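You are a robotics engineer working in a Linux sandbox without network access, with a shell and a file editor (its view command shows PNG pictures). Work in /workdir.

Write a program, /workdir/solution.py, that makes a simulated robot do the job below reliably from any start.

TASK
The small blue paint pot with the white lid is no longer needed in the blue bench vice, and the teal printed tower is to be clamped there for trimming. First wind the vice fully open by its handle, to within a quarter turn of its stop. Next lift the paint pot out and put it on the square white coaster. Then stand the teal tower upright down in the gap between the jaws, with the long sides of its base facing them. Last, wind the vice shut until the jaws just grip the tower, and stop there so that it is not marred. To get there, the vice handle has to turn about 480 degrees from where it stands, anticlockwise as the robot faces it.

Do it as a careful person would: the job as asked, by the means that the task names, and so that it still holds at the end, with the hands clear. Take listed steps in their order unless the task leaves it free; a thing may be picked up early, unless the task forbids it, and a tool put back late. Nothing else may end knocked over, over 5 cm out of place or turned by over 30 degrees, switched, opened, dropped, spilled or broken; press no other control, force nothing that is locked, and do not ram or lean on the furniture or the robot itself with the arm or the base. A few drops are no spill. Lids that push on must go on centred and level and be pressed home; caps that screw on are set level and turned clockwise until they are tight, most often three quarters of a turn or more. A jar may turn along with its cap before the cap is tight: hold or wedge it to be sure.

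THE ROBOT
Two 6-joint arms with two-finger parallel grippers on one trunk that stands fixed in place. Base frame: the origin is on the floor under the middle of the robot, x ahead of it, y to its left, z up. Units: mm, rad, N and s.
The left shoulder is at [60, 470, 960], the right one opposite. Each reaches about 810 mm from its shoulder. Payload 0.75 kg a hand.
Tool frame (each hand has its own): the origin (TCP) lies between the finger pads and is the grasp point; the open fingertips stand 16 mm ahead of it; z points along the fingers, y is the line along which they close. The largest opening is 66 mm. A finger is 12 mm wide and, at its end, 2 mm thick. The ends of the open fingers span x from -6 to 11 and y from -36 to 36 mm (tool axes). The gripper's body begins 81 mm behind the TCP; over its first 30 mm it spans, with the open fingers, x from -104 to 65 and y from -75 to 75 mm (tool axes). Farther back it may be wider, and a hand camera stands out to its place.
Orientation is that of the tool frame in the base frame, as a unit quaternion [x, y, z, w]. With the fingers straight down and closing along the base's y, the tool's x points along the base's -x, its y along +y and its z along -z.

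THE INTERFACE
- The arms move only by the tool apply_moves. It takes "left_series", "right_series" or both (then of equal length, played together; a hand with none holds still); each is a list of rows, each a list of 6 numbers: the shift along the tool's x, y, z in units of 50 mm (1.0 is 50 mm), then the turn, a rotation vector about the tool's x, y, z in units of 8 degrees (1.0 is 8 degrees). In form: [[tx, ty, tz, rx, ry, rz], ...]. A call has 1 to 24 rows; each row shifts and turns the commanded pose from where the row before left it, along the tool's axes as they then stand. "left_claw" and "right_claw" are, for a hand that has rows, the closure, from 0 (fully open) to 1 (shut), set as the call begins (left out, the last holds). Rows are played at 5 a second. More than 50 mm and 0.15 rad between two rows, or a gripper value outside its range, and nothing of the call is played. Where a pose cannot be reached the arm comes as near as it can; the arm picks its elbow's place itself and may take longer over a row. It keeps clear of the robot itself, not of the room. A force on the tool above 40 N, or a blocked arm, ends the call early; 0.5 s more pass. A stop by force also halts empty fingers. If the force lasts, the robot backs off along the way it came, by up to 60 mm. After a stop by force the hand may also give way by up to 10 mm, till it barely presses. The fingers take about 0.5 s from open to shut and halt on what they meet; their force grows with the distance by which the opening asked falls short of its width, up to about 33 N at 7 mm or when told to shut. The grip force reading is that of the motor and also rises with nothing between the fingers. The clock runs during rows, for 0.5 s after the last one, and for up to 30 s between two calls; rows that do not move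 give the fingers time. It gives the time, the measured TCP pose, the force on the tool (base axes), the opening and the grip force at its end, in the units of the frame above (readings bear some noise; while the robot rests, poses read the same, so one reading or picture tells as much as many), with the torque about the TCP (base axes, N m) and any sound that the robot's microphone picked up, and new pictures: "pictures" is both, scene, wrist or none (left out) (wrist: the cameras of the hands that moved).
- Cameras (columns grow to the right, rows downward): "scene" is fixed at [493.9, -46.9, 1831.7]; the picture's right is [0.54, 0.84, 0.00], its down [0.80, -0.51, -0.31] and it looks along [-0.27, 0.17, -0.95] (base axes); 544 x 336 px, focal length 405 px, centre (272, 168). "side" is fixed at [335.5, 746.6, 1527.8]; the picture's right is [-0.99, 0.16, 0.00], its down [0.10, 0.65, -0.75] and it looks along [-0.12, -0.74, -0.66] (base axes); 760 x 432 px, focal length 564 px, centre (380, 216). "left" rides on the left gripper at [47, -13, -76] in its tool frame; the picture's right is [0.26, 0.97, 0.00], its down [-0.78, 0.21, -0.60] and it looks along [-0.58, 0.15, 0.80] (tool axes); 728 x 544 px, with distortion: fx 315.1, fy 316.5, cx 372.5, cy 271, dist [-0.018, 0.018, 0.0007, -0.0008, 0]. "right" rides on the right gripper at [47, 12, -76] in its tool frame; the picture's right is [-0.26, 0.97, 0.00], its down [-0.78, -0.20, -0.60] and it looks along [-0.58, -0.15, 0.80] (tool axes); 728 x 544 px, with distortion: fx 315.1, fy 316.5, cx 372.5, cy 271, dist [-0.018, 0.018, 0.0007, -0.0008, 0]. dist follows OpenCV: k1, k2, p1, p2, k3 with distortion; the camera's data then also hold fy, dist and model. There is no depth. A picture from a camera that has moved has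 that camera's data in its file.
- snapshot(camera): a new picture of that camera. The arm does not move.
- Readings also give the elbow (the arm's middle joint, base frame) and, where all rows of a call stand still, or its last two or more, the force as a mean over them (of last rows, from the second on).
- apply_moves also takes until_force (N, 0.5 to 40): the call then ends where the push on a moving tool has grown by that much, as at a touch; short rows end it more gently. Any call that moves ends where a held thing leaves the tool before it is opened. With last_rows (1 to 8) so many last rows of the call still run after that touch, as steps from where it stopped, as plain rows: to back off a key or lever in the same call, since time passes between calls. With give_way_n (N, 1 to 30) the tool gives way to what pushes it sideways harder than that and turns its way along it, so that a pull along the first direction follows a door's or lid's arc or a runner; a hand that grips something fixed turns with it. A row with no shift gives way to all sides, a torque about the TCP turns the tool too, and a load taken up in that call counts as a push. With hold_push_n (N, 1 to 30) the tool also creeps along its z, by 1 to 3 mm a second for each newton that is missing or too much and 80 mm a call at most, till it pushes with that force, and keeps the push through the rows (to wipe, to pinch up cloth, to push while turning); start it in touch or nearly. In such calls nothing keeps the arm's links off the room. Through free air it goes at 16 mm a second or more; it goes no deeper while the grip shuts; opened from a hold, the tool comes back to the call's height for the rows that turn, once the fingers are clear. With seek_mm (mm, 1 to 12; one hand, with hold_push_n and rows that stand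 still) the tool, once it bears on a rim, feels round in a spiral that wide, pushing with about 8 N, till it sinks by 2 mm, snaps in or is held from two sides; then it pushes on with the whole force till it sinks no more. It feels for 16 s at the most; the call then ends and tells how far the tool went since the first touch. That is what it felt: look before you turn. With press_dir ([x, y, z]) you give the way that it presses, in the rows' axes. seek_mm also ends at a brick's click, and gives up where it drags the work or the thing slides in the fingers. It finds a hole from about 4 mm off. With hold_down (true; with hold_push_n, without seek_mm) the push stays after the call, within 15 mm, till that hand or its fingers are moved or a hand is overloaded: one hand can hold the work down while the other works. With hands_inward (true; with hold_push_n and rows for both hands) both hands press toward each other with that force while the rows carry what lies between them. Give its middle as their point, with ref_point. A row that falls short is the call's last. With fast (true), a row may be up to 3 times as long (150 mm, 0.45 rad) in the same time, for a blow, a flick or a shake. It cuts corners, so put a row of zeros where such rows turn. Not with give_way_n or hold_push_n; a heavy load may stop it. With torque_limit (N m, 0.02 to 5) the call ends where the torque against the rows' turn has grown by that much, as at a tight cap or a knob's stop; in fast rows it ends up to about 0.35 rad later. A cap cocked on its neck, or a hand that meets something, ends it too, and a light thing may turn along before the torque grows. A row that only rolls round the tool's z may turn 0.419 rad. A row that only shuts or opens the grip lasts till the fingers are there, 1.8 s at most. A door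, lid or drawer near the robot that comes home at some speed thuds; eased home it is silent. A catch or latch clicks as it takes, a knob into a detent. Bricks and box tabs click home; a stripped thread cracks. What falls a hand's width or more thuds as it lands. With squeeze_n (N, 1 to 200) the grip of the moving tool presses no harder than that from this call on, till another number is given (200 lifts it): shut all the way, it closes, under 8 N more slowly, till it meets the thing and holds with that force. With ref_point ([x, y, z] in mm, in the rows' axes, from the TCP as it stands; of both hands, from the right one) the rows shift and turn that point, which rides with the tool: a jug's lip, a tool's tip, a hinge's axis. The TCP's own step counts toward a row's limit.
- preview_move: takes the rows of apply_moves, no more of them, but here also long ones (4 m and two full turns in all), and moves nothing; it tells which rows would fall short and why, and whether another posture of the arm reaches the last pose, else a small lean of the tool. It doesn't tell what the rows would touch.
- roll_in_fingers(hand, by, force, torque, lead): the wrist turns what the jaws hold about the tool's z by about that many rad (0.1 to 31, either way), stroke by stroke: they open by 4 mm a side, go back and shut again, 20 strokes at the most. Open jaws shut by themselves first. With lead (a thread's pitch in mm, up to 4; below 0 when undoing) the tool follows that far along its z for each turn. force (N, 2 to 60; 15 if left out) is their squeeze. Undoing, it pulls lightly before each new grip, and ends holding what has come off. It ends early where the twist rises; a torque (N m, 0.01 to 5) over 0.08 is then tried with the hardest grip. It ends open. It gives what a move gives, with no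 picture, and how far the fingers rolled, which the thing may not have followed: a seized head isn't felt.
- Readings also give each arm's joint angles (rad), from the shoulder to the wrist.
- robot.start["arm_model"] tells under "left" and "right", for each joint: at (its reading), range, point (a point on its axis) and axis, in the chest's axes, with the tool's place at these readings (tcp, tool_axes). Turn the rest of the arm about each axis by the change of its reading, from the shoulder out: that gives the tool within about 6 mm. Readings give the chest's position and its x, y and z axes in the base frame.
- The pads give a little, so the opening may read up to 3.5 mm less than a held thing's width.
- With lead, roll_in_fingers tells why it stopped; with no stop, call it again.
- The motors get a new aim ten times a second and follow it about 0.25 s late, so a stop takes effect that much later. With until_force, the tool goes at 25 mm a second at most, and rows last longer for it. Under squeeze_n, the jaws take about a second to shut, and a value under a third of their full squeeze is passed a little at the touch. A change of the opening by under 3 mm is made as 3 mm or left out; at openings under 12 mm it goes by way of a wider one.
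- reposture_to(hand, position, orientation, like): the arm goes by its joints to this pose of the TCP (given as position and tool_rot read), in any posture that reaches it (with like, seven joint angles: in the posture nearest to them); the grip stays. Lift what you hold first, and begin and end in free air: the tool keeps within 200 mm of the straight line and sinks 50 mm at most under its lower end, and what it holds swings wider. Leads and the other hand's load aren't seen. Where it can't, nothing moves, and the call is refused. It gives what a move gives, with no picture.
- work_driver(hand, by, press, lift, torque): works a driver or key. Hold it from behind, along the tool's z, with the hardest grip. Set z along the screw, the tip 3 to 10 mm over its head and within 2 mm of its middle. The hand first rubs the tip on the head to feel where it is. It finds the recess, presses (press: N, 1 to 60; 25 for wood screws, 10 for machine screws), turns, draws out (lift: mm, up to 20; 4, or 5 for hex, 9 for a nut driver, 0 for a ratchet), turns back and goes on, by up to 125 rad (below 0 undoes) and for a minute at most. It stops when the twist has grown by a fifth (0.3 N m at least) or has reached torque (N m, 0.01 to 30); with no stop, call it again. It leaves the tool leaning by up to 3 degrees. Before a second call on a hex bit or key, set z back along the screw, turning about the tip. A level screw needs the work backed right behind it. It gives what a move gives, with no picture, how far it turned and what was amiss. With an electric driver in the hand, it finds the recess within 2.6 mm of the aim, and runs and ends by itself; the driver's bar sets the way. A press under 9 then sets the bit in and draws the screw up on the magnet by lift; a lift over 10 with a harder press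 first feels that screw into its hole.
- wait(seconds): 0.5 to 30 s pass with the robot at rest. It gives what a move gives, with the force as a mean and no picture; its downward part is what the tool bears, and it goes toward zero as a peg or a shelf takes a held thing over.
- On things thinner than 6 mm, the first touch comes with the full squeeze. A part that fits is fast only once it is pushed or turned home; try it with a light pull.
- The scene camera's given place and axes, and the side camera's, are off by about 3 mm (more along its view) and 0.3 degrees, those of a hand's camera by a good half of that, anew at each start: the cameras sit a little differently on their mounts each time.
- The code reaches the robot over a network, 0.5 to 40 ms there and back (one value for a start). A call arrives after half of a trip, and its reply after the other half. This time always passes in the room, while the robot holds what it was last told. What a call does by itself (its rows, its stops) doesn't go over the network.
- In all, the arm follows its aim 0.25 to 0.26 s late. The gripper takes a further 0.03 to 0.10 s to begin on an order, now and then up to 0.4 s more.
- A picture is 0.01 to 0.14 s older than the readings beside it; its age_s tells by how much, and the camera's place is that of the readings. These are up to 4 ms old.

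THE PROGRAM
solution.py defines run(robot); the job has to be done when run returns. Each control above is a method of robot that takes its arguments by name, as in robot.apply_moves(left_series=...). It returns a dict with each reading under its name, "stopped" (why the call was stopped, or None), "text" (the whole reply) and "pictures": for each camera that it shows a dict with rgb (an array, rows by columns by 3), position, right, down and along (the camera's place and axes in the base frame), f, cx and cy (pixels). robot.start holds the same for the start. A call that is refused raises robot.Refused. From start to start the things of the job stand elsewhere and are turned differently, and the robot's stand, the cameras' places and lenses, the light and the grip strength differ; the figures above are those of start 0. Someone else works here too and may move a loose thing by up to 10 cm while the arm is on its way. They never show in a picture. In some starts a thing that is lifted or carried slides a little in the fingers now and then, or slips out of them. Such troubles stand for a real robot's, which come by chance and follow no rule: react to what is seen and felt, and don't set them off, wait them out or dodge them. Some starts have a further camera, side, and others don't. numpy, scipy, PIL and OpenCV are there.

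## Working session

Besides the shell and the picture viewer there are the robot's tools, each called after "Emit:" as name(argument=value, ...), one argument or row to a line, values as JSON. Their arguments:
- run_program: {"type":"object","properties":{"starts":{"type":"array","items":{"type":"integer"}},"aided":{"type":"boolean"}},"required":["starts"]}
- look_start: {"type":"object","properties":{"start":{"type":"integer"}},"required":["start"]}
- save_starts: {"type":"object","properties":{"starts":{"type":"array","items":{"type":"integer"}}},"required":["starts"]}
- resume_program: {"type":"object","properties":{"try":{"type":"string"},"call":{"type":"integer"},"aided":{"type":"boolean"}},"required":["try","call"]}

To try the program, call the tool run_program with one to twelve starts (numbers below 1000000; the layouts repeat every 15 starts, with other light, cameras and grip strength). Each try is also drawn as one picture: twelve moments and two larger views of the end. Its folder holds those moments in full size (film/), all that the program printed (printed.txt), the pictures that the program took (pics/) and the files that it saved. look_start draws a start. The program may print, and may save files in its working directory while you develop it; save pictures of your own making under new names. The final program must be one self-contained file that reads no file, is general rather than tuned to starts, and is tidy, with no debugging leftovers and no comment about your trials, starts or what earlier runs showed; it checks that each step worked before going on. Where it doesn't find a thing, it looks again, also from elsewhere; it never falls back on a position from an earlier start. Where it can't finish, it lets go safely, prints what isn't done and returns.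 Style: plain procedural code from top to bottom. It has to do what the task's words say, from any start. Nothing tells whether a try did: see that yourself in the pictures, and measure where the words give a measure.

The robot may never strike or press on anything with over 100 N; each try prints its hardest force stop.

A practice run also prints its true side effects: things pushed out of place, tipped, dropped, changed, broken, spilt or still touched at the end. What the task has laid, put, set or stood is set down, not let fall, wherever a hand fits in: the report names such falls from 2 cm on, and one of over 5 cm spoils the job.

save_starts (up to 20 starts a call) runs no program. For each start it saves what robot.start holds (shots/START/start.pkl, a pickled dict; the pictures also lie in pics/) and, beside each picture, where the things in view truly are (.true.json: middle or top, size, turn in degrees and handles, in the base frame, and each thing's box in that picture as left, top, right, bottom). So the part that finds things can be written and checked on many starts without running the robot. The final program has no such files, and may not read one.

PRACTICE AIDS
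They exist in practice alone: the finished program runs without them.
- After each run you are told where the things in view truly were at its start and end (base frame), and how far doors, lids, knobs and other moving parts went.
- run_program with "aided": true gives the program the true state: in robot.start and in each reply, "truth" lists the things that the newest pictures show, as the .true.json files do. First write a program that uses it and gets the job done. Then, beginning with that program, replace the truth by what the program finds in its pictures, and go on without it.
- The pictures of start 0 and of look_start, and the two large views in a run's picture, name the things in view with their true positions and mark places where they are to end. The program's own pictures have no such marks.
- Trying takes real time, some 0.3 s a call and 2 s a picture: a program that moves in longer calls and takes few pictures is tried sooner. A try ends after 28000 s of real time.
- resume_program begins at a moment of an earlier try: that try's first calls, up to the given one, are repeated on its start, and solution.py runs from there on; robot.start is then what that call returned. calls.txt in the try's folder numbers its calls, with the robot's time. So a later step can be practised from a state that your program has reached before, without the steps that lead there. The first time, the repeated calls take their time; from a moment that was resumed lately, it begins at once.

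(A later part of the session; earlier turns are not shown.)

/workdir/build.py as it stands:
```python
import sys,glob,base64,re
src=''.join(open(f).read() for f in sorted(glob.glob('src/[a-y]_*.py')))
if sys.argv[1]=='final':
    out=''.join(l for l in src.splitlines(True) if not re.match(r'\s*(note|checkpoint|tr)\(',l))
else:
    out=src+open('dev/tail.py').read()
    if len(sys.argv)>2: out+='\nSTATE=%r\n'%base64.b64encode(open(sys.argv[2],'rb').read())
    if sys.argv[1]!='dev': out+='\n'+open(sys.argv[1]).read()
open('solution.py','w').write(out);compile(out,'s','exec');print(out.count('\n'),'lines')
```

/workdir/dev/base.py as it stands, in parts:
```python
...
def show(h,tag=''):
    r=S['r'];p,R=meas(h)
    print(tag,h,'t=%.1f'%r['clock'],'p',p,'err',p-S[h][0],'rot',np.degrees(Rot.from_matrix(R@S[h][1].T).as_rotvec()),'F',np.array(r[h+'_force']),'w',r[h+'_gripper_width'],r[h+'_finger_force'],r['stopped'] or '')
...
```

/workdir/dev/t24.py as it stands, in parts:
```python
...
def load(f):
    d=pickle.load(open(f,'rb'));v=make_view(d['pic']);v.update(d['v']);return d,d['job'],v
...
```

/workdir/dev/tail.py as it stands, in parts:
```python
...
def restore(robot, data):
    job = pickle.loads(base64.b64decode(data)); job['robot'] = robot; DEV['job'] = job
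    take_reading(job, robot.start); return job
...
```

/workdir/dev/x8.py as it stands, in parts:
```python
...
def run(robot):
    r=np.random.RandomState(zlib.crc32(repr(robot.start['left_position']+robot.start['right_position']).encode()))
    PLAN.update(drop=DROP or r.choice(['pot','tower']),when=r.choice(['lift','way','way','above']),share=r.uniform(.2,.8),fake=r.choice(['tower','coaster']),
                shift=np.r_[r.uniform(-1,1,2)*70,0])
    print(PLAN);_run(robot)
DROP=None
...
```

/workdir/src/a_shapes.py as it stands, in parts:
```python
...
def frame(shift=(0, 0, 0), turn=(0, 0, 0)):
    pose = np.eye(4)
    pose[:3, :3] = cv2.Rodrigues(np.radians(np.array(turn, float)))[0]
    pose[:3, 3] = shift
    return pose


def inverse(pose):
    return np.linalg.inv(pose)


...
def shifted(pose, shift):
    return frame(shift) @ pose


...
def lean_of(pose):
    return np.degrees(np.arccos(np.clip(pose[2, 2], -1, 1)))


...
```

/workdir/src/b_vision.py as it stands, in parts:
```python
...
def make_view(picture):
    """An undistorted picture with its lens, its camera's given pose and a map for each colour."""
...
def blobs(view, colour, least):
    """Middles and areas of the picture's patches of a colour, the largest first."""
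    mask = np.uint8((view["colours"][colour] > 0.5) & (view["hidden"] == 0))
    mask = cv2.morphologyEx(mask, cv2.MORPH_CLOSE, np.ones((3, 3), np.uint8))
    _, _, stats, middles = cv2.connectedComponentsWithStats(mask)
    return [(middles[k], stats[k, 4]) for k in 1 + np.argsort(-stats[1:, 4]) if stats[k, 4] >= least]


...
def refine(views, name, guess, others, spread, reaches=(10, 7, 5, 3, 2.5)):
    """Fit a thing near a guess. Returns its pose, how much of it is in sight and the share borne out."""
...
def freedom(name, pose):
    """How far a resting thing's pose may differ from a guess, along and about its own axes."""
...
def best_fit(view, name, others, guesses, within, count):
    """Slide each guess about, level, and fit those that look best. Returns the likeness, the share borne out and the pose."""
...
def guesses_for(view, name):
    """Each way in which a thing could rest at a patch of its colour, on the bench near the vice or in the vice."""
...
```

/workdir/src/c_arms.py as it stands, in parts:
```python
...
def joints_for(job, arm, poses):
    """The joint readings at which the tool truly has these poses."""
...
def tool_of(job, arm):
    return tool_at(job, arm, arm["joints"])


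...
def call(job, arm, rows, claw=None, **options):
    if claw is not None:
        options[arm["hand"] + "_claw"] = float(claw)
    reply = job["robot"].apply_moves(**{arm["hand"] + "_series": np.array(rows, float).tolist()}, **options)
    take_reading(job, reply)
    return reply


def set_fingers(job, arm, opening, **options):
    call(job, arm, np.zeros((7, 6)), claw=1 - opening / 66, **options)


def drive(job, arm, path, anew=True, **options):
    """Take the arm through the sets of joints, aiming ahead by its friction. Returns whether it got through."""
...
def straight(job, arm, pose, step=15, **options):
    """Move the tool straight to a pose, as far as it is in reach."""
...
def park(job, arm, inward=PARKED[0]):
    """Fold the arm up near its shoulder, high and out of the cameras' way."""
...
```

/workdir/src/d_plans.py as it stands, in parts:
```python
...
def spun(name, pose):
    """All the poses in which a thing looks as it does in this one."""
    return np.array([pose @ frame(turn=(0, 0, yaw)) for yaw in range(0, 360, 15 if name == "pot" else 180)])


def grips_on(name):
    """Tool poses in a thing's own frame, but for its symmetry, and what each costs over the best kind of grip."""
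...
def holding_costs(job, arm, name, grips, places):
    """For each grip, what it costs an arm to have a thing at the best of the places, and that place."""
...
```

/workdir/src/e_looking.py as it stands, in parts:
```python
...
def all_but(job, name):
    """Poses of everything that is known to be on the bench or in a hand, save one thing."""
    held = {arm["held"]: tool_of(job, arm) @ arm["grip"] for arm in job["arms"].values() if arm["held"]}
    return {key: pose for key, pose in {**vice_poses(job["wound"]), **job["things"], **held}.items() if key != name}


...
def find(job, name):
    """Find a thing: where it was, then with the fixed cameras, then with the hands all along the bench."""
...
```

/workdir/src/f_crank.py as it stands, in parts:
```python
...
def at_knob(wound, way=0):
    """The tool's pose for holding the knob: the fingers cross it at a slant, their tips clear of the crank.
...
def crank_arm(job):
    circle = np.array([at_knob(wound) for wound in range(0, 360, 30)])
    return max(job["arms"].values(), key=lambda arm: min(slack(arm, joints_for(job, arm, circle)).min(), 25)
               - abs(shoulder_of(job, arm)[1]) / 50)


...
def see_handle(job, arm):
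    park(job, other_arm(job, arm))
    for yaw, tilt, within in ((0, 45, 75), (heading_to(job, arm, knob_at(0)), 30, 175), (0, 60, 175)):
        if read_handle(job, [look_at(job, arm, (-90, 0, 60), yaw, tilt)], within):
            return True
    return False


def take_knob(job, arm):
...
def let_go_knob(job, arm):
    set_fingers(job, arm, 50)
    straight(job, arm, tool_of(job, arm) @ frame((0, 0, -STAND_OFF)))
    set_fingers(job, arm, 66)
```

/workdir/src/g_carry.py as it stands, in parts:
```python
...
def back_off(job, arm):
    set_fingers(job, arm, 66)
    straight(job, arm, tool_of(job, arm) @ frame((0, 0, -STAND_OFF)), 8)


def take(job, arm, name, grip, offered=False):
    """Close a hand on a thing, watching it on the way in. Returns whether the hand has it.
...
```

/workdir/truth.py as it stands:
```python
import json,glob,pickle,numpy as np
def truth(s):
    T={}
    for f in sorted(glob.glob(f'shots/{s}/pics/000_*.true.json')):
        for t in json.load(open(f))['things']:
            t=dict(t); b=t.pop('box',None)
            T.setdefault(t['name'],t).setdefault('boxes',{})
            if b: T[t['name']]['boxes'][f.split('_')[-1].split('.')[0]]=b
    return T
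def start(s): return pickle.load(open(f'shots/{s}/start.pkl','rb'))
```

View /workdir/runs/022_start208/film.png

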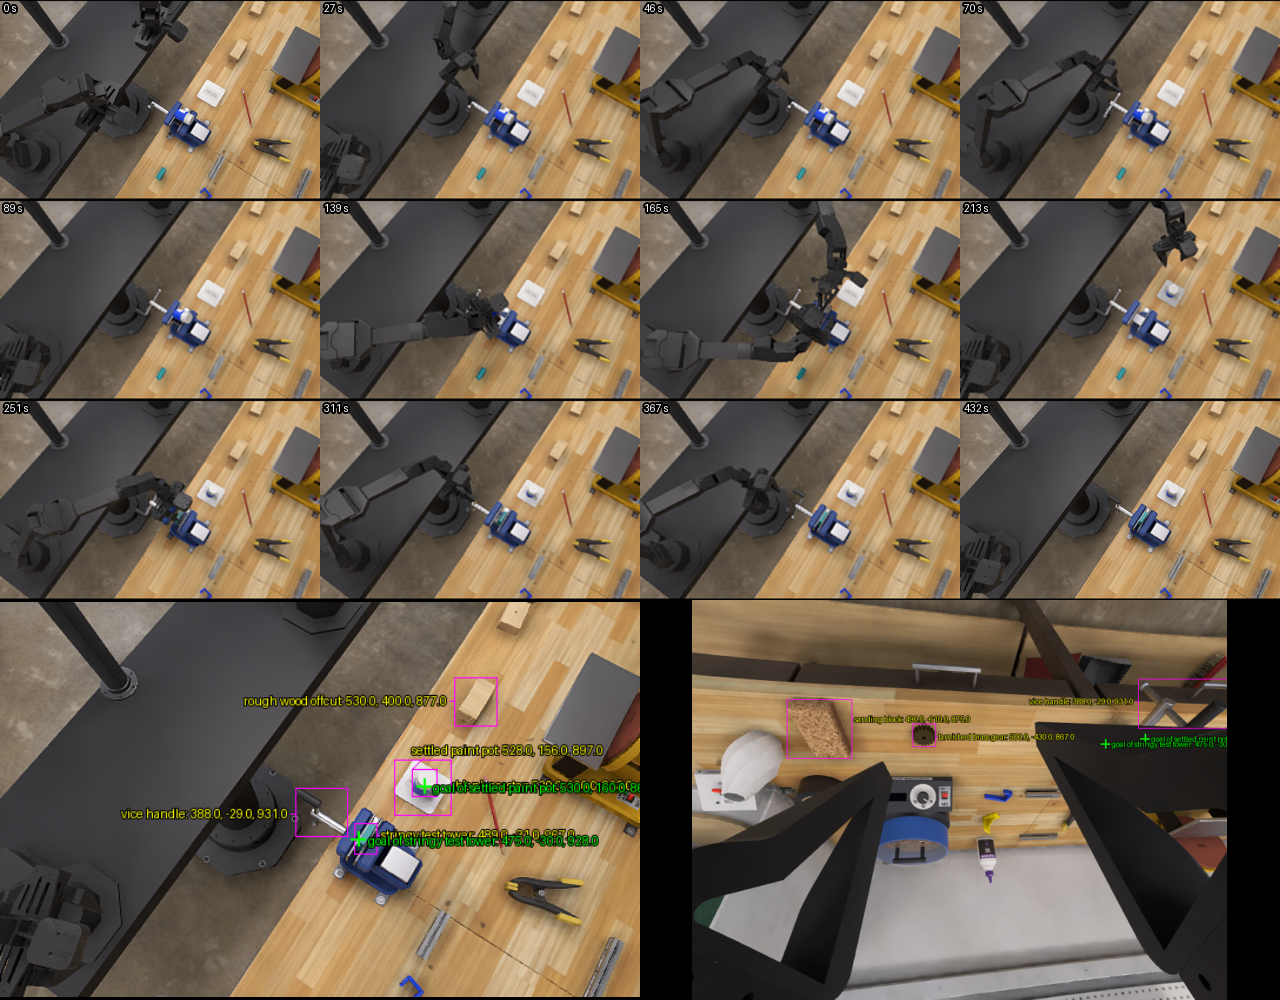

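```bash
cd /workdir && awk '$1<112' runs/022_start200/log.txt | grep -v " view " | cut -c1-170 | head -40; echo; awk '$1>330 && $1<420' runs/022_start208/log.txt | grep -v " view " | cut -c1-150 | head -70; tail -5 runs/022_start203/calls.txt | cut -c1-200; grep -n "checkpoint" runs/022_start203/log.txt; cat dev/x7.py | head -30
```

```text
   6.2 survey [(np.float64(0.81), array([344.4,  24.7, 863.6,   0. ,   0. ,   0.5])), (np.float64(0.84), array([343.5,  17.9, 859.2,   0. ,   0. ,  -0.7]))]
   6.2 bench [344.4  24.1 863.1   0.    0.   -0.7]
   6.2 search pot [ -5.2   4.4 133.3] 70.6
   6.2 #0 pot  like 0.77 share 0.97 False
   6.2 search pot [ -6.    3.4 131.9] 74.8
   6.2 #1 pot  like 0.61 share 0.99 False
   6.2 #2 tower  like 0.00 share 0.00 False
   6.2 #3 tower  like 0.00 share 0.00 False
   6.2 search coaster [ 32.6 191.5   6.3] 0.1
   6.2 #4 coaster  like 1.34 share 1.00 False
   6.2 search coaster [ 32.6 190.5   6. ] 0.1
   6.2 #5 coaster  like 1.17 share 0.94 False
  24.4 #6 vice  seen 423 share 0.94 [-4.9  9.7 -0.6 -0.8 -1.8 -0.5] reach 70
  29.9 #7 vice  seen 231 share 0.82 [ 1.1  3.1 -0.4 -0.6  0.3 -0. ] reach 13
  38.5 #8 vice  seen 410 share 0.91 [ 2.4  4.4  2.5  0.4  0.3 -2.7] reach 70
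  43.9 #9 vice  seen 323 share 0.82 [-0.9  0.7  0.1 -0.  -0.1 -0.1] reach 15
  48.1 #10 tower  like 0.00 share 0.00 False
  48.1 #11 tower  like 0.00 share 0.00 False
  56.0 #12 tower  like 0.00 share 0.00 False
  56.0 #13 tower  like 0.00 share 0.00 False
  65.9 #14 tower  like 0.00 share 0.00 False
  65.9 #15 tower  like 0.00 share 0.00 False
  74.5 #16 vice  seen 405 share 0.91 [-0.2  0.6  0.5 -0.1 -0.   0. ] reach 10
  74.5 search tower [  33.7 -209.1   38.6] 0.1
  74.5 #17 tower  like 0.95 share 0.86 False
  83.1 #18 tower  like 1.15 share 0.99 [ 3.4  0.4 -2.5 -0.1  0.1 -7.3]
  90.9 #19 vice  seen 247 share 0.74 [-0.1  0.4 -0.2 -0.   0.1  0. ] reach 8
  90.9 #20 vice  seen 246 share 0.76 [-0.1  0.9  0.2 -0.1  0.2 -0. ] reach 30
  90.9 #21 crank  wound 480.5 backing 37
  93.9 #22 vice  seen 157 share 0.88 [-0.3  1.  -0.  -0.1  0.1  0. ] reach 7
  93.9 #23 crank  wound 479.4 backing 70
 107.0 knob 17.2 [-0.3 -3.6  2.3 -1.1 -0.   0. ]
 108.7 turn 419 behind 5.0 r 56.4 16.1 [1.3, 19.8, 0.5] []
 110.5 turn 359 behind 0.3 r 62.6 15.9 [1.7, 2.9, -11.4] []

 332.2 turn 1285 behind 3.2 r 63.6 15.6 [10.6, 28.3, -2.6] []
 334.0 turn 1345 behind 3.2 r 60.1 14.4 [6.2, 21.0, 0.4] []
 335.7 turn 1405 behind 0.5 r 58.6 15.2 [7.5, 21.6, -3.7] []
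 337.6 turn 1465 behind -0.6 r 57.4 14.8 [-8.2, -11.9, 3.6] []
 339.6 STOP right stopped in row 6 (right hand): the held thing left the tool; the commanded pose is now the measured one | clock: 339.6 left_position
 339.6 turn 1525 behind 12.8 r 62.7 14.1 [0.1, -2.5, -1.2] []
 341.9 turn 1572 behind 1.6 r 61.4 14.8 [-7.4, -20.7, -1.7] []
 344.1 turn 1632 behind 6.0 r 63.0 16.0 [1.8, 1.6, -11.7] []
 345.4 turn 1669 behind 4.9 r 63.5 15.6 [7.9, 25.1, -1.2] []
 348.9 STOP right stopped in row 1 (right hand): the held thing left the tool; the commanded pose is now the measured one | clock: 348.9 left_position
 348.9 feel 1671.5 14.4 [-0.7, -2.0, 0.0] []
 358.0 #69 vice  seen 297 share 0.85 [ 0.1  0.1 -0.1 -0.  -0.1  0.1] reach 7
 358.0 #70 crank  wound 1670.6 backing 78
 363.1 #71 vice  seen 366 share 0.86 [ 0.3  0.1  0.8  0.1 -0.2 -0.1] reach 10
 363.1 #72 tower  like 1.07 share 1.00 [11.9  0.7 -0.8  0.4  0.2  0.9]
 363.1 in place? tower 13.8 1.1 -2.5 0.1 [1. 0. 0.]
 367.9 #73 vice  seen 316 share 0.84 [-0.5 -0.3 -0.4 -0.1  0.1 -0. ] reach 7
 367.9 #74 crank  wound 1670.1 backing 73
 371.2 #75 vice  seen 316 share 0.86 [ 0.1 -0.1 -0.2  0.   0.  -0.1] reach 7
 371.2 #76 crank  wound 1669.4 backing 92
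 385.4 knob 16.0 [-0.4  0.7  1.3  0.3 -0.4  0.3]
 388.1 feel 1671.9 16.0 [0.1, -3.7, -2.1] []
 388.8 feel 1674.4 16.0 [9.1, 23.7, -0.3] []
 389.6 feel 1676.9 16.0 [7.9, 23.7, -0.9] []
 390.3 feel 1679.4 16.0 [7.8, 22.9, 0.0] []
 391.0 feel 1681.9 16.0 [7.4, 23.6, -0.4] []
 391.7 feel 1684.4 16.0 [7.8, 22.7, -0.6] []
 392.5 feel 1686.9 16.0 [7.1, 23.1, -1.7] []
 393.2 feel 1689.4 16.0 [7.2, 23.4, -1.5] []
 393.9 feel 1691.9 16.0 [8.3, 23.2, -0.4] []
 394.7 feel 1694.4 16.0 [8.1, 23.4, -0.7] []
 395.4 feel 1696.9 16.0 [8.7, 24.0, -0.9] []
 396.1 feel 1699.4 16.0 [8.2, 23.3, -1.2] []
 396.9 feel 1701.9 16.0 [7.9, 24.6, -0.9] []
 397.6 feel 1704.4 16.3 [10.0, 26.5, -1.5] []
 398.3 feel 1706.9 16.3 [10.7, 28.2, -1.0] []
 400.0 feel 1709.4 18.2 [7.4, 18.9, -6.5] []
 401.2 feel 1711.9 20.5 [11.0, 28.2, -4.2] []
 402.5 feel 1714.4 25.1 [11.7, 28.4, -4.0] []
 411.2 #77 vice  seen 278 share 0.77 [-0.   0.1 -0.2 -0.  -0.   0.1] reach 7
 411.2 #78 crank  wound 1705.4 backing 57
 417.6 #79 vice  seen 406 share 0.91 [ 0.2  0.2  0.3  0.1  0.  -0.2] reach 10
 417.6 #80 tower  like 1.08 share 1.00 [ 0.2  0.3 -0.1  0.4 -0.1 -0.1]
 417.6 in place? tower 13.9 1.4 -2.5 0.5 [1. 0. 0.]
174 325.9 s apply_moves
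175 327.9 s apply_moves
176 328.9 s apply_moves
177 330.5 s wait
178 332.7 s apply_moves
41:  79.9 checkpoint open
81: 149.8 checkpoint pot
110: 215.6 checkpoint tower
181: 328.9 checkpoint pot
def T(job):
    t={x['name'].split()[-1]:x for x in job['reply']['truth']}['pot'];return t['centre'],t['tilt'],t['yaw']
def run(robot):
    job=restore(robot,STATE);L,R=job['arms']['left'],job['arms']['right']
    job['things']['coaster']=frame((34,190,6));find(job,'pot')
    c,arm,g=best_pick(job,'pot',goal_places(job,'pot'));note('g',g,T(job))
    take(job,arm,'pot',g);note('took',T(job),tool_of(job,arm)[:3,3])
    t0=tool_of(job,arm)
    for h in (2,4,6,8,10,14,20,30,45,62):
        drive(job,arm,joints_for(job,arm,shifted(t0,(0,0,h)))[None],anew=False);note('h',h,T(job),tool_of(job,arm)[:3,3]-t0[:3,3],arm['opening'])
    check_grip(job,arm,hand_view(job,arm))
```

```bash
cd /workdir && ls runs/022_start200/pics | head -12; python3 - <<'E'
import glob,cv2,numpy as np
fs=sorted(glob.glob('runs/022_start200/pics/*scene.png'))[:2]+sorted(glob.glob('runs/022_start200/pics/*side.png'))[:2]
print(fs)
a=cv2.imread(fs[1]);b=cv2.imread(fs[3])
a=cv2.resize(a,None,fx=432/336,fy=432/336)
cv2.imwrite('v/m.png',np.hstack([a,b]))
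E
```

```text
000_left.json
000_left.png
000_right.json
000_right.png
000_scene.json
000_scene.png
000_side.json
000_side.png
004_scene.json
004_scene.png
005_side.json
005_side.png
['runs/022_start200/pics/000_scene.png', 'runs/022_start200/pics/004_scene.png', 'runs/022_start200/pics/000_side.png', 'runs/022_start200/pics/005_side.png']
```

View /workdir/v/m.png

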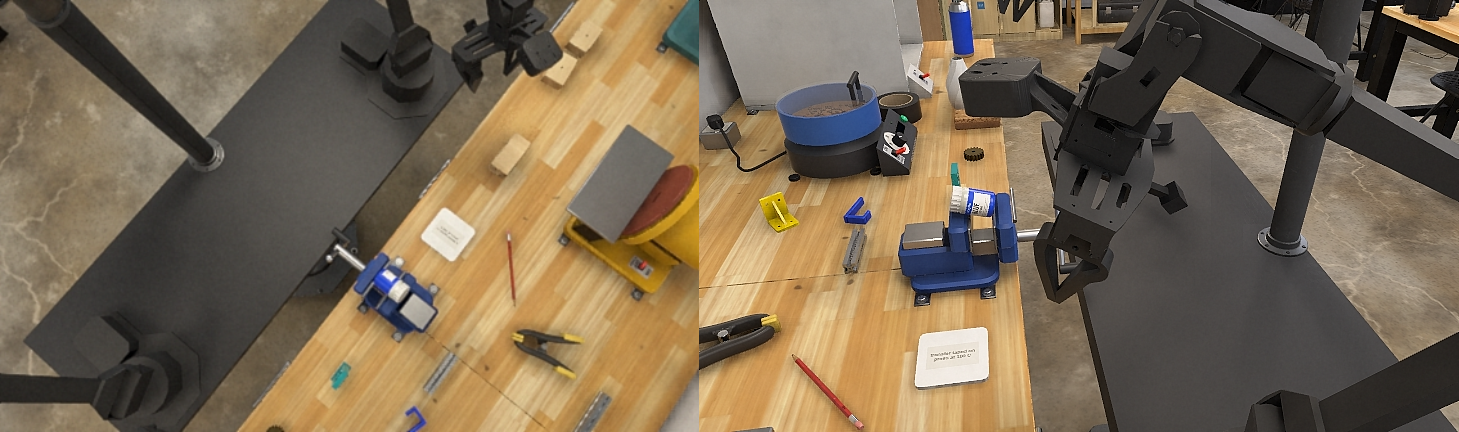

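```bash
cd /workdir && export OMP_NUM_THREADS=1 OPENBLAS_NUM_THREADS=1 && cat dev/show.py | head -30; cat runs/022_start200/pics/004_scene.json | head -c 600; cat > dev/t29.py <<'E'
exec(open('/workdir/dev/show.py').read())
import json,glob
def note(*a):pass
job=pickle.loads(pickle.load(open(sorted(glob.glob('runs/022_start200/view*.pkl'))[0],'rb'))['job'])
for f,n in (('004_scene','scene'),('005_side','side')):
    p=json.load(open(f'runs/022_start200/pics/{f}.json'));p['rgb']=cv2.imread(f'runs/022_start200/pics/{f}.png')[...,::-1]
    v=make_view(p);v['camera']=job['cameras'][n];o=all_but(job,'tower')
    print(n,blobs(v,'teal',15)[:6],len(list(guesses_for(v,'tower'))))
    r=best_fit(v,'tower',o,guesses_for(v,'tower'),34,6);print(r[:2],None if r[2] is None else (r[2][:3,3],lean_of(r[2])))
    r=best_fit(v,'tower',o,[frame((34,-210,39))],6,1);print('true',r[:2],None if r[2] is None else (r[2][:3,3],lean_of(r[2])), refine([v],'tower',frame((34,-210,39)),o,freedom('tower',frame((34,-210,39))))[1:])
E
python3 dev/t29.py
```

```text
import sys;sys.path+=['/workdir','/workdir/dev']
import glob
exec(''.join(open(f).read() for f in sorted(glob.glob('/workdir/src/[a-y]_*.py'))))
from truth import truth,start
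import pickle,time
np.set_printoptions(precision=2,suppress=True,linewidth=220)
def draw(v,poses,names=None,size=500,box=None,text=''):
    e=visible_edges(v,poses,names or list(poses))
    if box is None and len(e['pixel']):
        lo,hi=e['pixel'].min(0),e['pixel'].max(0);c=(lo+hi)/2;w=max(60,int((hi-lo).max()*1.1+16))
    elif box is None: c=np.array(v['rgb'].shape[1::-1])/2;w=v['rgb'].shape[1]
    else: c=np.array(box[:2],float);w=box[2]
    s=size/w
    M=np.array([[s,0,size/2-s*c[0]],[0,s,size/2-s*c[1]]])
    im=(255*(v['rgb']/255.)**.75).astype(np.uint8);im[v['hidden']>0,0]//=2
    im=cv2.warpAffine(im,M,(size,size),flags=cv2.INTER_CUBIC)
    for u,r in zip(e['pixel'],e['rim']):
        cv2.circle(im,tuple(((M[:,:2]@u+M[:,2])*8).astype(int)),8,(255,0,0) if r else (0,255,0),-1,cv2.LINE_AA,3)
    cv2.putText(im,text,(3,14),0,.5,(255,255,0),1)
    return im[...,::-1]
def sheet(ims,cols,out='/workdir/v/m.png'):
    ims=list(ims)
    while len(ims)%cols: ims.append(ims[0]*0)
    cv2.imwrite(out,np.vstack([np.hstack(ims[i:i+cols]) for i in range(0,len(ims),cols)]))
{"position": [283.6, -34.5, 1875.6], "right": [0.7813, 0.6241, 0.0], "down": [0.6144, -0.7691, -0.1761], "along": [-0.1099, 0.1376, -0.9844], "f": 335.1, "cx": 272.0, "cy": 168.0, "age_s": 0.025}scene [(array([533.97,  23.63]), np.int32(759)), (array([263.82, 292.62]), np.int32(113))] 90
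(np.float64(0.5830291883803683), np.float64(0.9304873094150998)) (array([  36.34, -210.68,   38.96]), np.float64(0.13680570596190295))
true (np.float64(0.5834895922892139), np.float64(0.9160594331730021)) (array([  36.51, -210.13,   38.95]), np.float64(0.15389208990273773)) (np.float64(27.622734229788968), np.float64(0.9277906599195554))
side [(array([255.54, 174.51]), np.int32(127)), (array([203.78, 118.6 ]), np.int32(40))] 90
(np.float64(0.40407337497509427), np.float64(0.7200724702821395)) (array([  39.73, -256.68,   22.52]), np.float64(93.79997870178775))
true (np.float64(0.7967541834176978), np.float64(0.917360021423593)) (array([  36.35, -206.55,   38.93]), np.float64(0.06018562943100067)) (np.float64(18.080555667424235), np.float64(0.9279395519508451))
```

```bash
cd /workdir && cat > dev/x9.py <<'E'
# margin test: is the tower really held, and how much more winding does harm?
def T(job,n):
    t={x['name'].split()[-1]:x for x in job['reply'].get('truth') or []}.get(n);return t and (t['centre'],t.get('tilt'),t.get('now'))
def run(robot):
    job=restore(robot,STATE);L,R=job['arms']['left'],job['arms']['right']
    find(job,'tower')
    grips,kinds=grips_on('tower');c,sp=holding_costs(job,R,'tower',grips,spun('tower',job['things']['tower']))
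    k=np.argmin(c+kinds);g=inverse(job['things']['tower'])@sp[k]@grips[k]
    print('take',take(job,R,'tower',g),R['opening']);set_fingers(job,R,0,squeeze_n=33)
    t0=tool_of(job,R)
    for h in (0,2,4,6,8,10,13,16,20,25):
        ok=drive(job,R,joints_for(job,R,shifted(t0,(0,0,h)))[None],anew=False);r=call(job,R,np.zeros((3,6)),pictures='wrist')
        print('h',h,ok,T(job,'tower'),tool_of(job,R)[:3,3]-t0[:3,3],R['opening'],r['right_force'])
        if not ok or T(job,'tower')[0][2]>971: break
    R['held']=None;back_off(job,R);park(job,R)
E
python3 build.py dev/x9.py runs/022_start203/pot.pkl
```

```text
1596 lines
```

Emit:
resume_program(
  try="022_start203",
  call=177,
  aided=true,
)

```text
start 203: the program ran to its end; ended at 370 s after 27 calls; force stops 2, the hardest at 40 N; side effects: none; picture: runs/023_start203/film.png
truly, at the start (base frame, mm): vice handle middle [218.0, 27.0, 907.0], turned to 480.0 degrees (shut 0.0, open 2400.0); settled paint pot middle [340.0, 25.0, 994.0], turned -179.0 degrees; blank coaster middle [380.0, 210.0, 863.0], turned 180.0 degrees; stringy test tower middle [380.0, -190.0, 899.0], turned -90.0 degrees; bench vice jaw gap top [325.0, 20.0, 928.0], turned -90.0 degrees; vice jaw middle [319.0, 20.0, 928.0], slid to 8.0 (shut 0.0, open 40.0); tarnished brass gear middle [350.0, -380.0, 867.0], turned 180.0 degrees; polishing tumbler power switch middle [498.0, -335.0, 910.0], turned to -0.0 degrees (shut 0.0, open 44.0); extrusion offcut middle [550.0, -50.0, 870.0], turned 180.0 degrees; wall hook middle [558.0, -180.0, 868.0], turned -106.0 degrees; pencil middle [540.0, 240.0, 864.0], turned -50.0 degrees; polishing tumbler timer dial middle [505.0, -388.0, 911.0], turned to 0.0 degrees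 (shut 0.0, open 120.0); rough wood offcut middle [380.0, 450.0, 877.0], turned 180.0 degrees
truly, at the end (base frame, mm): vice handle middle [238.0, 21.0, 931.0], turned to 1705.6 degrees (shut 0.0, open 2400.0); settled paint pot middle [378.0, 209.0, 897.0], turned -177.0 degrees; blank coaster middle [380.0, 210.0, 863.0], turned 180.0 degrees; stringy test tower middle [339.0, 20.0, 967.0], turned -90.0 degrees; bench vice jaw gap top [325.0, 20.0, 928.0], turned -90.0 degrees; vice jaw middle [339.0, 20.0, 928.0], slid to 28.4 (shut 0.0, open 40.0); tarnished brass gear middle [350.0, -380.0, 867.0], turned 180.0 degrees; sanding block middle [340.0, -560.0, 875.0], turned 180.0 degrees; pencil middle [540.0, 240.0, 864.0], turned -50.0 degrees; extrusion offcut middle [550.0, -50.0, 870.0], turned 180.0 degrees; polishing tumbler timer dial middle [505.0, -388.0, 911.0], turned to 0.0 degrees (shut 0.0, open 120.0); polishing tumbler power switch middle [498.0, -335.0, 910.0], turned to -0.0 degrees (shut 0.0, open 44.0); polishing tumbler start button middle [509.0, -509.0, 907.0], slid to -0.0 (shut 0.0, open 4.0); unpainted vase middle [380.0, -680.0, 925.0], turned 180.0 degrees; rough wood offcut middle [380.0, 450.0, 877.0], turned 180.0 degrees; polishing tumbler lid middle [636.0, -420.0, 1006.0], turned to -0.0 degrees (shut 0.0, open 100.0)
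truly, parts that move: vice handle turns from 0 (shut) to 2400 (open) degrees: 480 at the start, 28.7 to 1705.6 on the way, 1705.6 at the end; vice jaw slides from 0 (shut) to 40 (open) mm: 8 at the start, 0.5 to 28.4 on the way, 28.4 at the end; polishing tumbler power switch turns from 0 (shut) to 44 (open) degrees: -0 at the start, -0 to -0 on the way, -0 at the end; polishing tumbler timer dial turns from 0 (shut) to 120 (open) degrees: 0 at the start, 0 to 0 on the way, 0 at the end; polishing tumbler start button slides from 0 (shut) to 4 (open) mm: -0 at the start, -0 to -0 on the way, -0 at the end; polishing tumbler lid turns from 0 (shut) to 100 (open) degrees: -0 at the start, -0 to -0 on the way, -0 at the end; drill bench third drawer slides from 0 (shut) to 340 (open) mm: 0 at the start, 0 to 0 on the way, 0 at the end; drill bench second drawer slides from 0 (shut) to 340 (open) mm: 0 at the start, 0 to 0 on the way, 0 at the end
take False 66.0
h 0 True ([339.0, 20.0, 967.0], 0, None) [ 17.9 -17.4  25.6] 0.0 [-0.4, 6.9, -9.3]
h 2 True ([339.0, 20.0, 967.0], 0, None) [ 17.9 -17.9  26.8] 0.0 [-3.3, 0.6, -12.2]
h 4 True ([339.0, 20.0, 967.0], 0, None) [ 18.7 -18.7  30. ] 0.0 [-3.8, -6.7, -11.2]
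h 6 True ([339.0, 20.0, 967.0], 0, None) [ 18.4 -19.7  35.3] 0.0 [-7.8, -16.1, -14.3]
h 8 True ([339.0, 20.0, 967.0], 0, None) [ 19.3 -20.4  35.6] 0.0 [-9.3, -19.5, -17.4]
h 10 True ([339.0, 20.0, 967.0], 0, None) [ 18.7 -20.9  38. ] 0.0 [-11.0, -22.9, -18.7]
h 13 True ([339.0, 20.0, 967.0], 0, None) [ 18.1 -22.1  42.4] 0.0 [-11.7, -26.6, -19.9]
h 16 True ([339.0, 20.0, 967.0], 0, None) [ 17.6 -22.4  44. ] 0.0 [4.9, 16.1, 10.6]
h 20 True ([339.0, 20.0, 967.0], 0, None) [ 16.8 -23.5  47.7] 0.0 [-6.9, -21.9, -14.5]
h 25 True ([339.0, 20.0, 967.0], 0, None) [ 16.  -24.6  56.8] 0.0 [-9.8, -24.2, -14.8]
```

```bash
cd /workdir && cut -c1-420 runs/023_start203/log.txt; tail -32 runs/023_start203/calls.txt | head -14
```

```text
 332.5 view left [-54.2 -75.4  72.6  -3.3  71.4  -1.6]
 333.5 #0 vice  seen 421 share 0.95 [-0.4 -0.  -0.6 -0.1  0.1 -0. ] reach 12
 333.5 #1 tower  like 0.94 share 0.87 [-0.  -0.1  0.2 -0.1 -0.2  0.2]
 339.5 STOP right stopped in row 23 (right hand): the force on the tool passed its limit at 40 N (the readings are from after the stop) (hand on the other arm); the commanded pose is now the measured one | clock: 339.5 left_position: [322.1, 107.2, 1076.7] left_tool_rot: [0.446, 0.879, -0.091, 0.143] left_force: [-2.2, 5.2, -5.2] left_ft_torque: [-0.27, -0.34, -0.08] left_gripper_width: 65.7 left_finger_force: 0.0 le
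 357.3 STOP right stopped in row 1 (right hand): the force on the tool passed its limit at 40 N (the readings are from after the stop) (hand on the other arm); the commanded pose is now the measured one | clock: 357.3 left_position: [323.9, 106.1, 1082.2] left_tool_rot: [0.431, 0.885, -0.098, 0.149] left_force: [-2.0, 4.8, -3.5] left_mean force: [4.46, -0.8, 5.44] left_ft_torque: [-0.32, -0.18, 0.02] left_gripper_wid
173 325.0 s apply_moves
174 325.9 s apply_moves
175 327.9 s apply_moves
176 328.9 s apply_moves
177 330.5 s wait
178 332.5 s apply_moves
179 333.5 s apply_moves
180 339.5 s apply_moves
181 341.9 s apply_moves
182 343.0 s apply_moves
183 344.2 s apply_moves
184 344.9 s apply_moves
185 346.1 s apply_moves
186 346.9 s apply_moves
```

View /workdir/runs/023_start203/film.png

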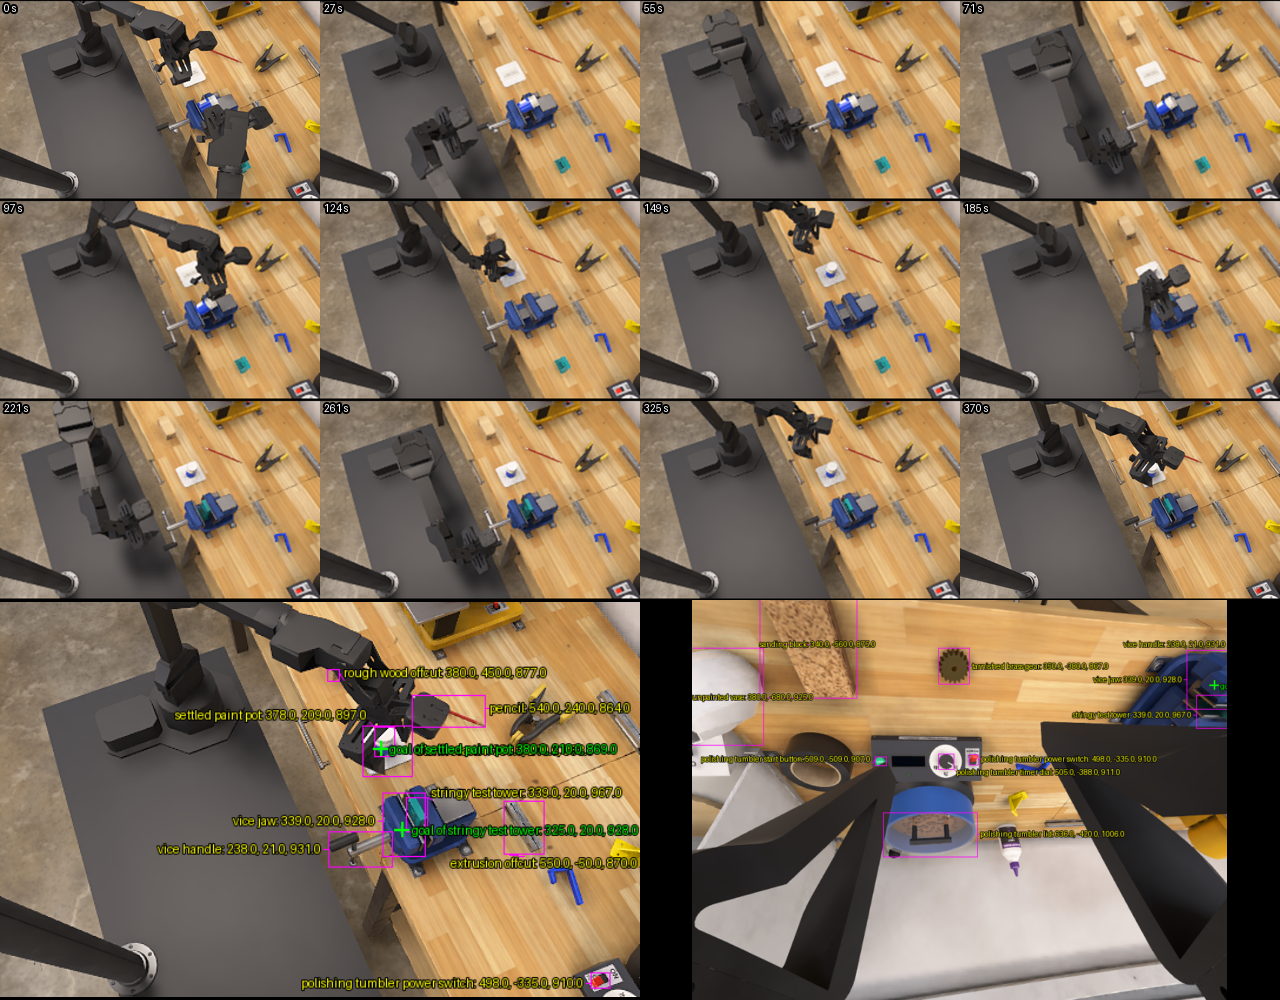

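```bash
cd /workdir && python3 - <<'E'
p='dev/x9.py';s=open(p).read()
s=s.replace("    find(job,'tower')\n","    find(job,'tower');park(job,L)\n")
s=s.replace("    print('take',take(job,R,'tower',g),R['opening']);set_fingers","    if not take(job,R,'tower',g): return print('not taken')\n    set_fingers")
s=s.replace("    R['held']=None;back_off(job,R);park(job,R)\n","""    straight(job,R,t0,3);R['held']=None;back_off(job,R);park(job,R)
    arm=crank_arm(job);see_handle(job,arm);print('knob',take_knob(job,arm),job['wound'])
    for sq in (3,8,15,33):
        set_fingers(job,arm,0,squeeze_n=sq);w=job['wound']
        for k in range(1,12):
            ok=drive(job,arm,joints_for(job,arm,at_knob(w+2.5*k,1))[None],anew=k==1);r=call(job,arm,np.zeros((2,6)),pictures='wrist')
            print(sq,k,ok,T(job,'handle'),arm['opening'],r[arm['hand']+'_force'],[l for l in r['text'].split('\\n') if 'sound' in l])
            if not ok or arm['opening']>22: break
        straight(job,arm,at_knob(w),3)
    let_go_knob(job,arm);park(job,arm)
""")
open(p,'w').write(s)
E
python3 build.py dev/x9.py runs/022_start203/pot.pkl
```

```text
1606 lines
```

Emit:
resume_program(
  try="022_start203",
  call=177,
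  aided=true,
)

```text
start 203: the program ran to its end; ended at 468 s after 95 calls; force stops 4, the hardest at 40 N; side effects: none; picture: runs/024_start203/film.png
truly, at the start (base frame, mm): vice handle middle [218.0, 27.0, 907.0], turned to 480.0 degrees (shut 0.0, open 2400.0); settled paint pot middle [340.0, 25.0, 994.0], turned -179.0 degrees; blank coaster middle [380.0, 210.0, 863.0], turned 180.0 degrees; stringy test tower middle [380.0, -190.0, 899.0], turned -90.0 degrees; bench vice jaw gap top [325.0, 20.0, 928.0], turned -90.0 degrees; vice jaw middle [319.0, 20.0, 928.0], slid to 8.0 (shut 0.0, open 40.0); tarnished brass gear middle [350.0, -380.0, 867.0], turned 180.0 degrees; polishing tumbler power switch middle [498.0, -335.0, 910.0], turned to -0.0 degrees (shut 0.0, open 44.0); extrusion offcut middle [550.0, -50.0, 870.0], turned 180.0 degrees; wall hook middle [558.0, -180.0, 868.0], turned -106.0 degrees; pencil middle [540.0, 240.0, 864.0], turned -50.0 degrees; polishing tumbler timer dial middle [505.0, -388.0, 911.0], turned to 0.0 degrees (shut 0.0, open 120.0); rough wood offcut middle [380.0, 450.0, 877.0], turned 180.0 degrees
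truly, at the end (base frame, mm): vice handle middle [238.0, 21.0, 931.0], turned to 1705.3 degrees (shut 0.0, open 2400.0); settled paint pot middle [378.0, 209.0, 897.0], turned -177.0 degrees; blank coaster middle [380.0, 210.0, 863.0], turned 180.0 degrees; stringy test tower middle [339.0, 20.0, 967.0], turned -90.0 degrees; bench vice jaw gap top [325.0, 20.0, 928.0], turned -90.0 degrees; tarnished brass gear middle [350.0, -380.0, 867.0], turned 180.0 degrees; rough wood offcut middle [380.0, 450.0, 877.0], turned 180.0 degrees; sanding block middle [340.0, -560.0, 875.0], turned 180.0 degrees; polishing tumbler timer dial middle [505.0, -388.0, 911.0], turned to 0.0 degrees (shut 0.0, open 120.0); polishing tumbler power switch middle [498.0, -335.0, 910.0], turned to -0.0 degrees (shut 0.0, open 44.0); polishing tumbler start button middle [509.0, -509.0, 907.0], slid to -0.0 (shut 0.0, open 4.0); unpainted vase middle [380.0, -680.0, 925.0], turned 180.0 degrees; polishing tumbler lid middle [636.0, -420.0, 1006.0], turned to -0.0 degrees (shut 0.0, open 100.0); marked wood block middle [350.0, 710.0, 874.0], turned -84.0 degrees
truly, parts that move: vice handle turns from 0 (shut) to 2400 (open) degrees: 480 at the start, 480 to 1705.6 on the way, 1705.3 at the end; vice jaw slides from 0 (shut) to 40 (open) mm: 8 at the start, 8 to 28.4 on the way, 28.4 at the end; polishing tumbler power switch turns from 0 (shut) to 44 (open) degrees: -0 at the start, -0 to -0 on the way, -0 at the end; polishing tumbler timer dial turns from 0 (shut) to 120 (open) degrees: 0 at the start, 0 to 0 on the way, 0 at the end; drill bench second drawer slides from 0 (shut) to 340 (open) mm: 0 at the start, 0 to 0 on the way, 0 at the end; polishing tumbler start button slides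 from 0 (shut) to 4 (open) mm: -0 at the start, -0 to -0 on the way, -0 at the end; sanding disc turns from 0 (shut) to 360 (open) degrees: -0 at the start, -0 to -0 on the way, -0 at the end; polishing tumbler lid turns from 0 (shut) to 100 (open) degrees: -0 at the start, -0 to -0 on the way, -0 at the end
h 0 True ([339.0, 20.0, 967.0], 0, None) [ 0.3 -0.2 -0.2] 40.9 [-8.4, -23.2, -3.1]
h 2 True ([339.0, 20.0, 967.0], 0, None) [ 0.  -0.2  0. ] 40.9 [-8.1, -23.8, -5.3]
h 4 True ([339.0, 20.0, 967.0], 0, None) [0.1 0.2 0.7] 40.9 [-1.2, -6.3, 0.2]
h 6 True ([339.0, 20.0, 967.0], 0, None) [-0.2 -0.  -0.7] 40.9 [-5.1, -14.7, -6.1]
h 8 True ([339.0, 20.0, 967.0], 0, None) [ 0.3 -0.1 -0.2] 40.9 [-7.2, -25.9, -11.7]
h 10 True ([339.0, 20.0, 967.0], 0, None) [ 0.3 -0.2  0.4] 40.9 [-5.0, -18.9, -11.5]
h 13 True ([339.0, 20.0, 967.0], 0, None) [-0.2 -0.2 -0.6] 40.9 [-6.4, -26.7, -15.6]
h 16 True ([339.0, 20.0, 967.0], 0, None) [ 0.7 -0.3  1. ] 41.0 [-2.1, -11.2, -9.4]
h 20 True ([339.0, 20.0, 967.0], 0, None) [ 0.2 -0.7  0.4] 41.0 [-6.0, -29.6, -20.9]
h 25 False ([339.0, 20.0, 967.0], 0, None) [ 0.  -0.1  1. ] 41.0 [-2.9, -9.4, 0.1]
knob True 1703.8849387313535
3 1 True ([238.0, 22.0, 931.0], None, 1702.8) 16.1 [-1.1, 23.4, -5.7] []
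3 2 True ([238.0, 21.0, 931.0], None, 1703.2) 18.8 [-0.5, 20.5, -5.5] []
3 3 True ([238.0, 21.0, 931.0], None, 1703.4) 22.9 [0.0, 25.6, -5.6] []
8 1 True ([238.0, 21.0, 931.0], None, 1703.5) 15.8 [-1.3, 27.4, -5.9] []
8 2 True ([238.0, 21.0, 931.0], None, 1703.9) 15.9 [-2.9, 31.0, -2.2] []
8 3 True ([238.0, 21.0, 931.0], None, 1704.8) 16.5 [-4.3, 36.5, -1.5] []
8 4 True ([238.0, 21.0, 931.0], None, 1705.2) 19.1 [-4.0, 37.5, -2.0] []
8 5 False ([238.0, 21.0, 931.0], None, 1705.5) 15.5 [-2.2, -2.7, 3.7] []
15 1 True ([238.0, 21.0, 931.0], None, 1704.8) 15.5 [7.4, 13.8, -18.1] []
15 2 True ([238.0, 21.0, 931.0], None, 1704.3) 15.6 [1.9, 24.9, -7.5] []
15 3 True ([238.0, 21.0, 931.0], None, 1704.4) 15.5 [-0.3, 30.7, -6.0] []
15 4 True ([238.0, 21.0, 931.0], None, 1704.7) 15.5 [-1.6, 36.0, -5.0] []
15 5 False ([238.0, 21.0, 931.0], None, 1705.2) 15.6 [0.5, -2.6, 1.6] []
33 1 True ([238.0, 21.0, 931.0], None, 1705.0) 15.3 [5.4, -1.1, -13.4] []
33 2 True ([238.0, 21.0, 931.0], None, 1705.0) 15.3 [3.4, 19.8, -7.1] []
33 3 True ([238.0, 21.0, 931.0], None, 1705.0) 15.2 [1.8, 24.6, -7.6] []
33 4 True ([238.0, 21.0, 931.0], None, 1705.0) 15.3 [0.1, 33.0, -7.2] []
33 5 True ([238.0, 21.0, 931.0], None, 1705.1) 15.3 [-2.7, 36.2, -5.1] []
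33 6 False ([238.0, 21.0, 931.0], None, 1705.5) 15.2 [0.1, -8.2, 3.7] []
```

```bash
cd /workdir && sed "s/    print(PLAN);_run(robot)/    robot.start['pictures'].pop('side',None);print(PLAN);_run(robot)/" dev/x8.py > dev/x10.py && python3 build.py dev/x10.py
```

```text
1606 lines
```

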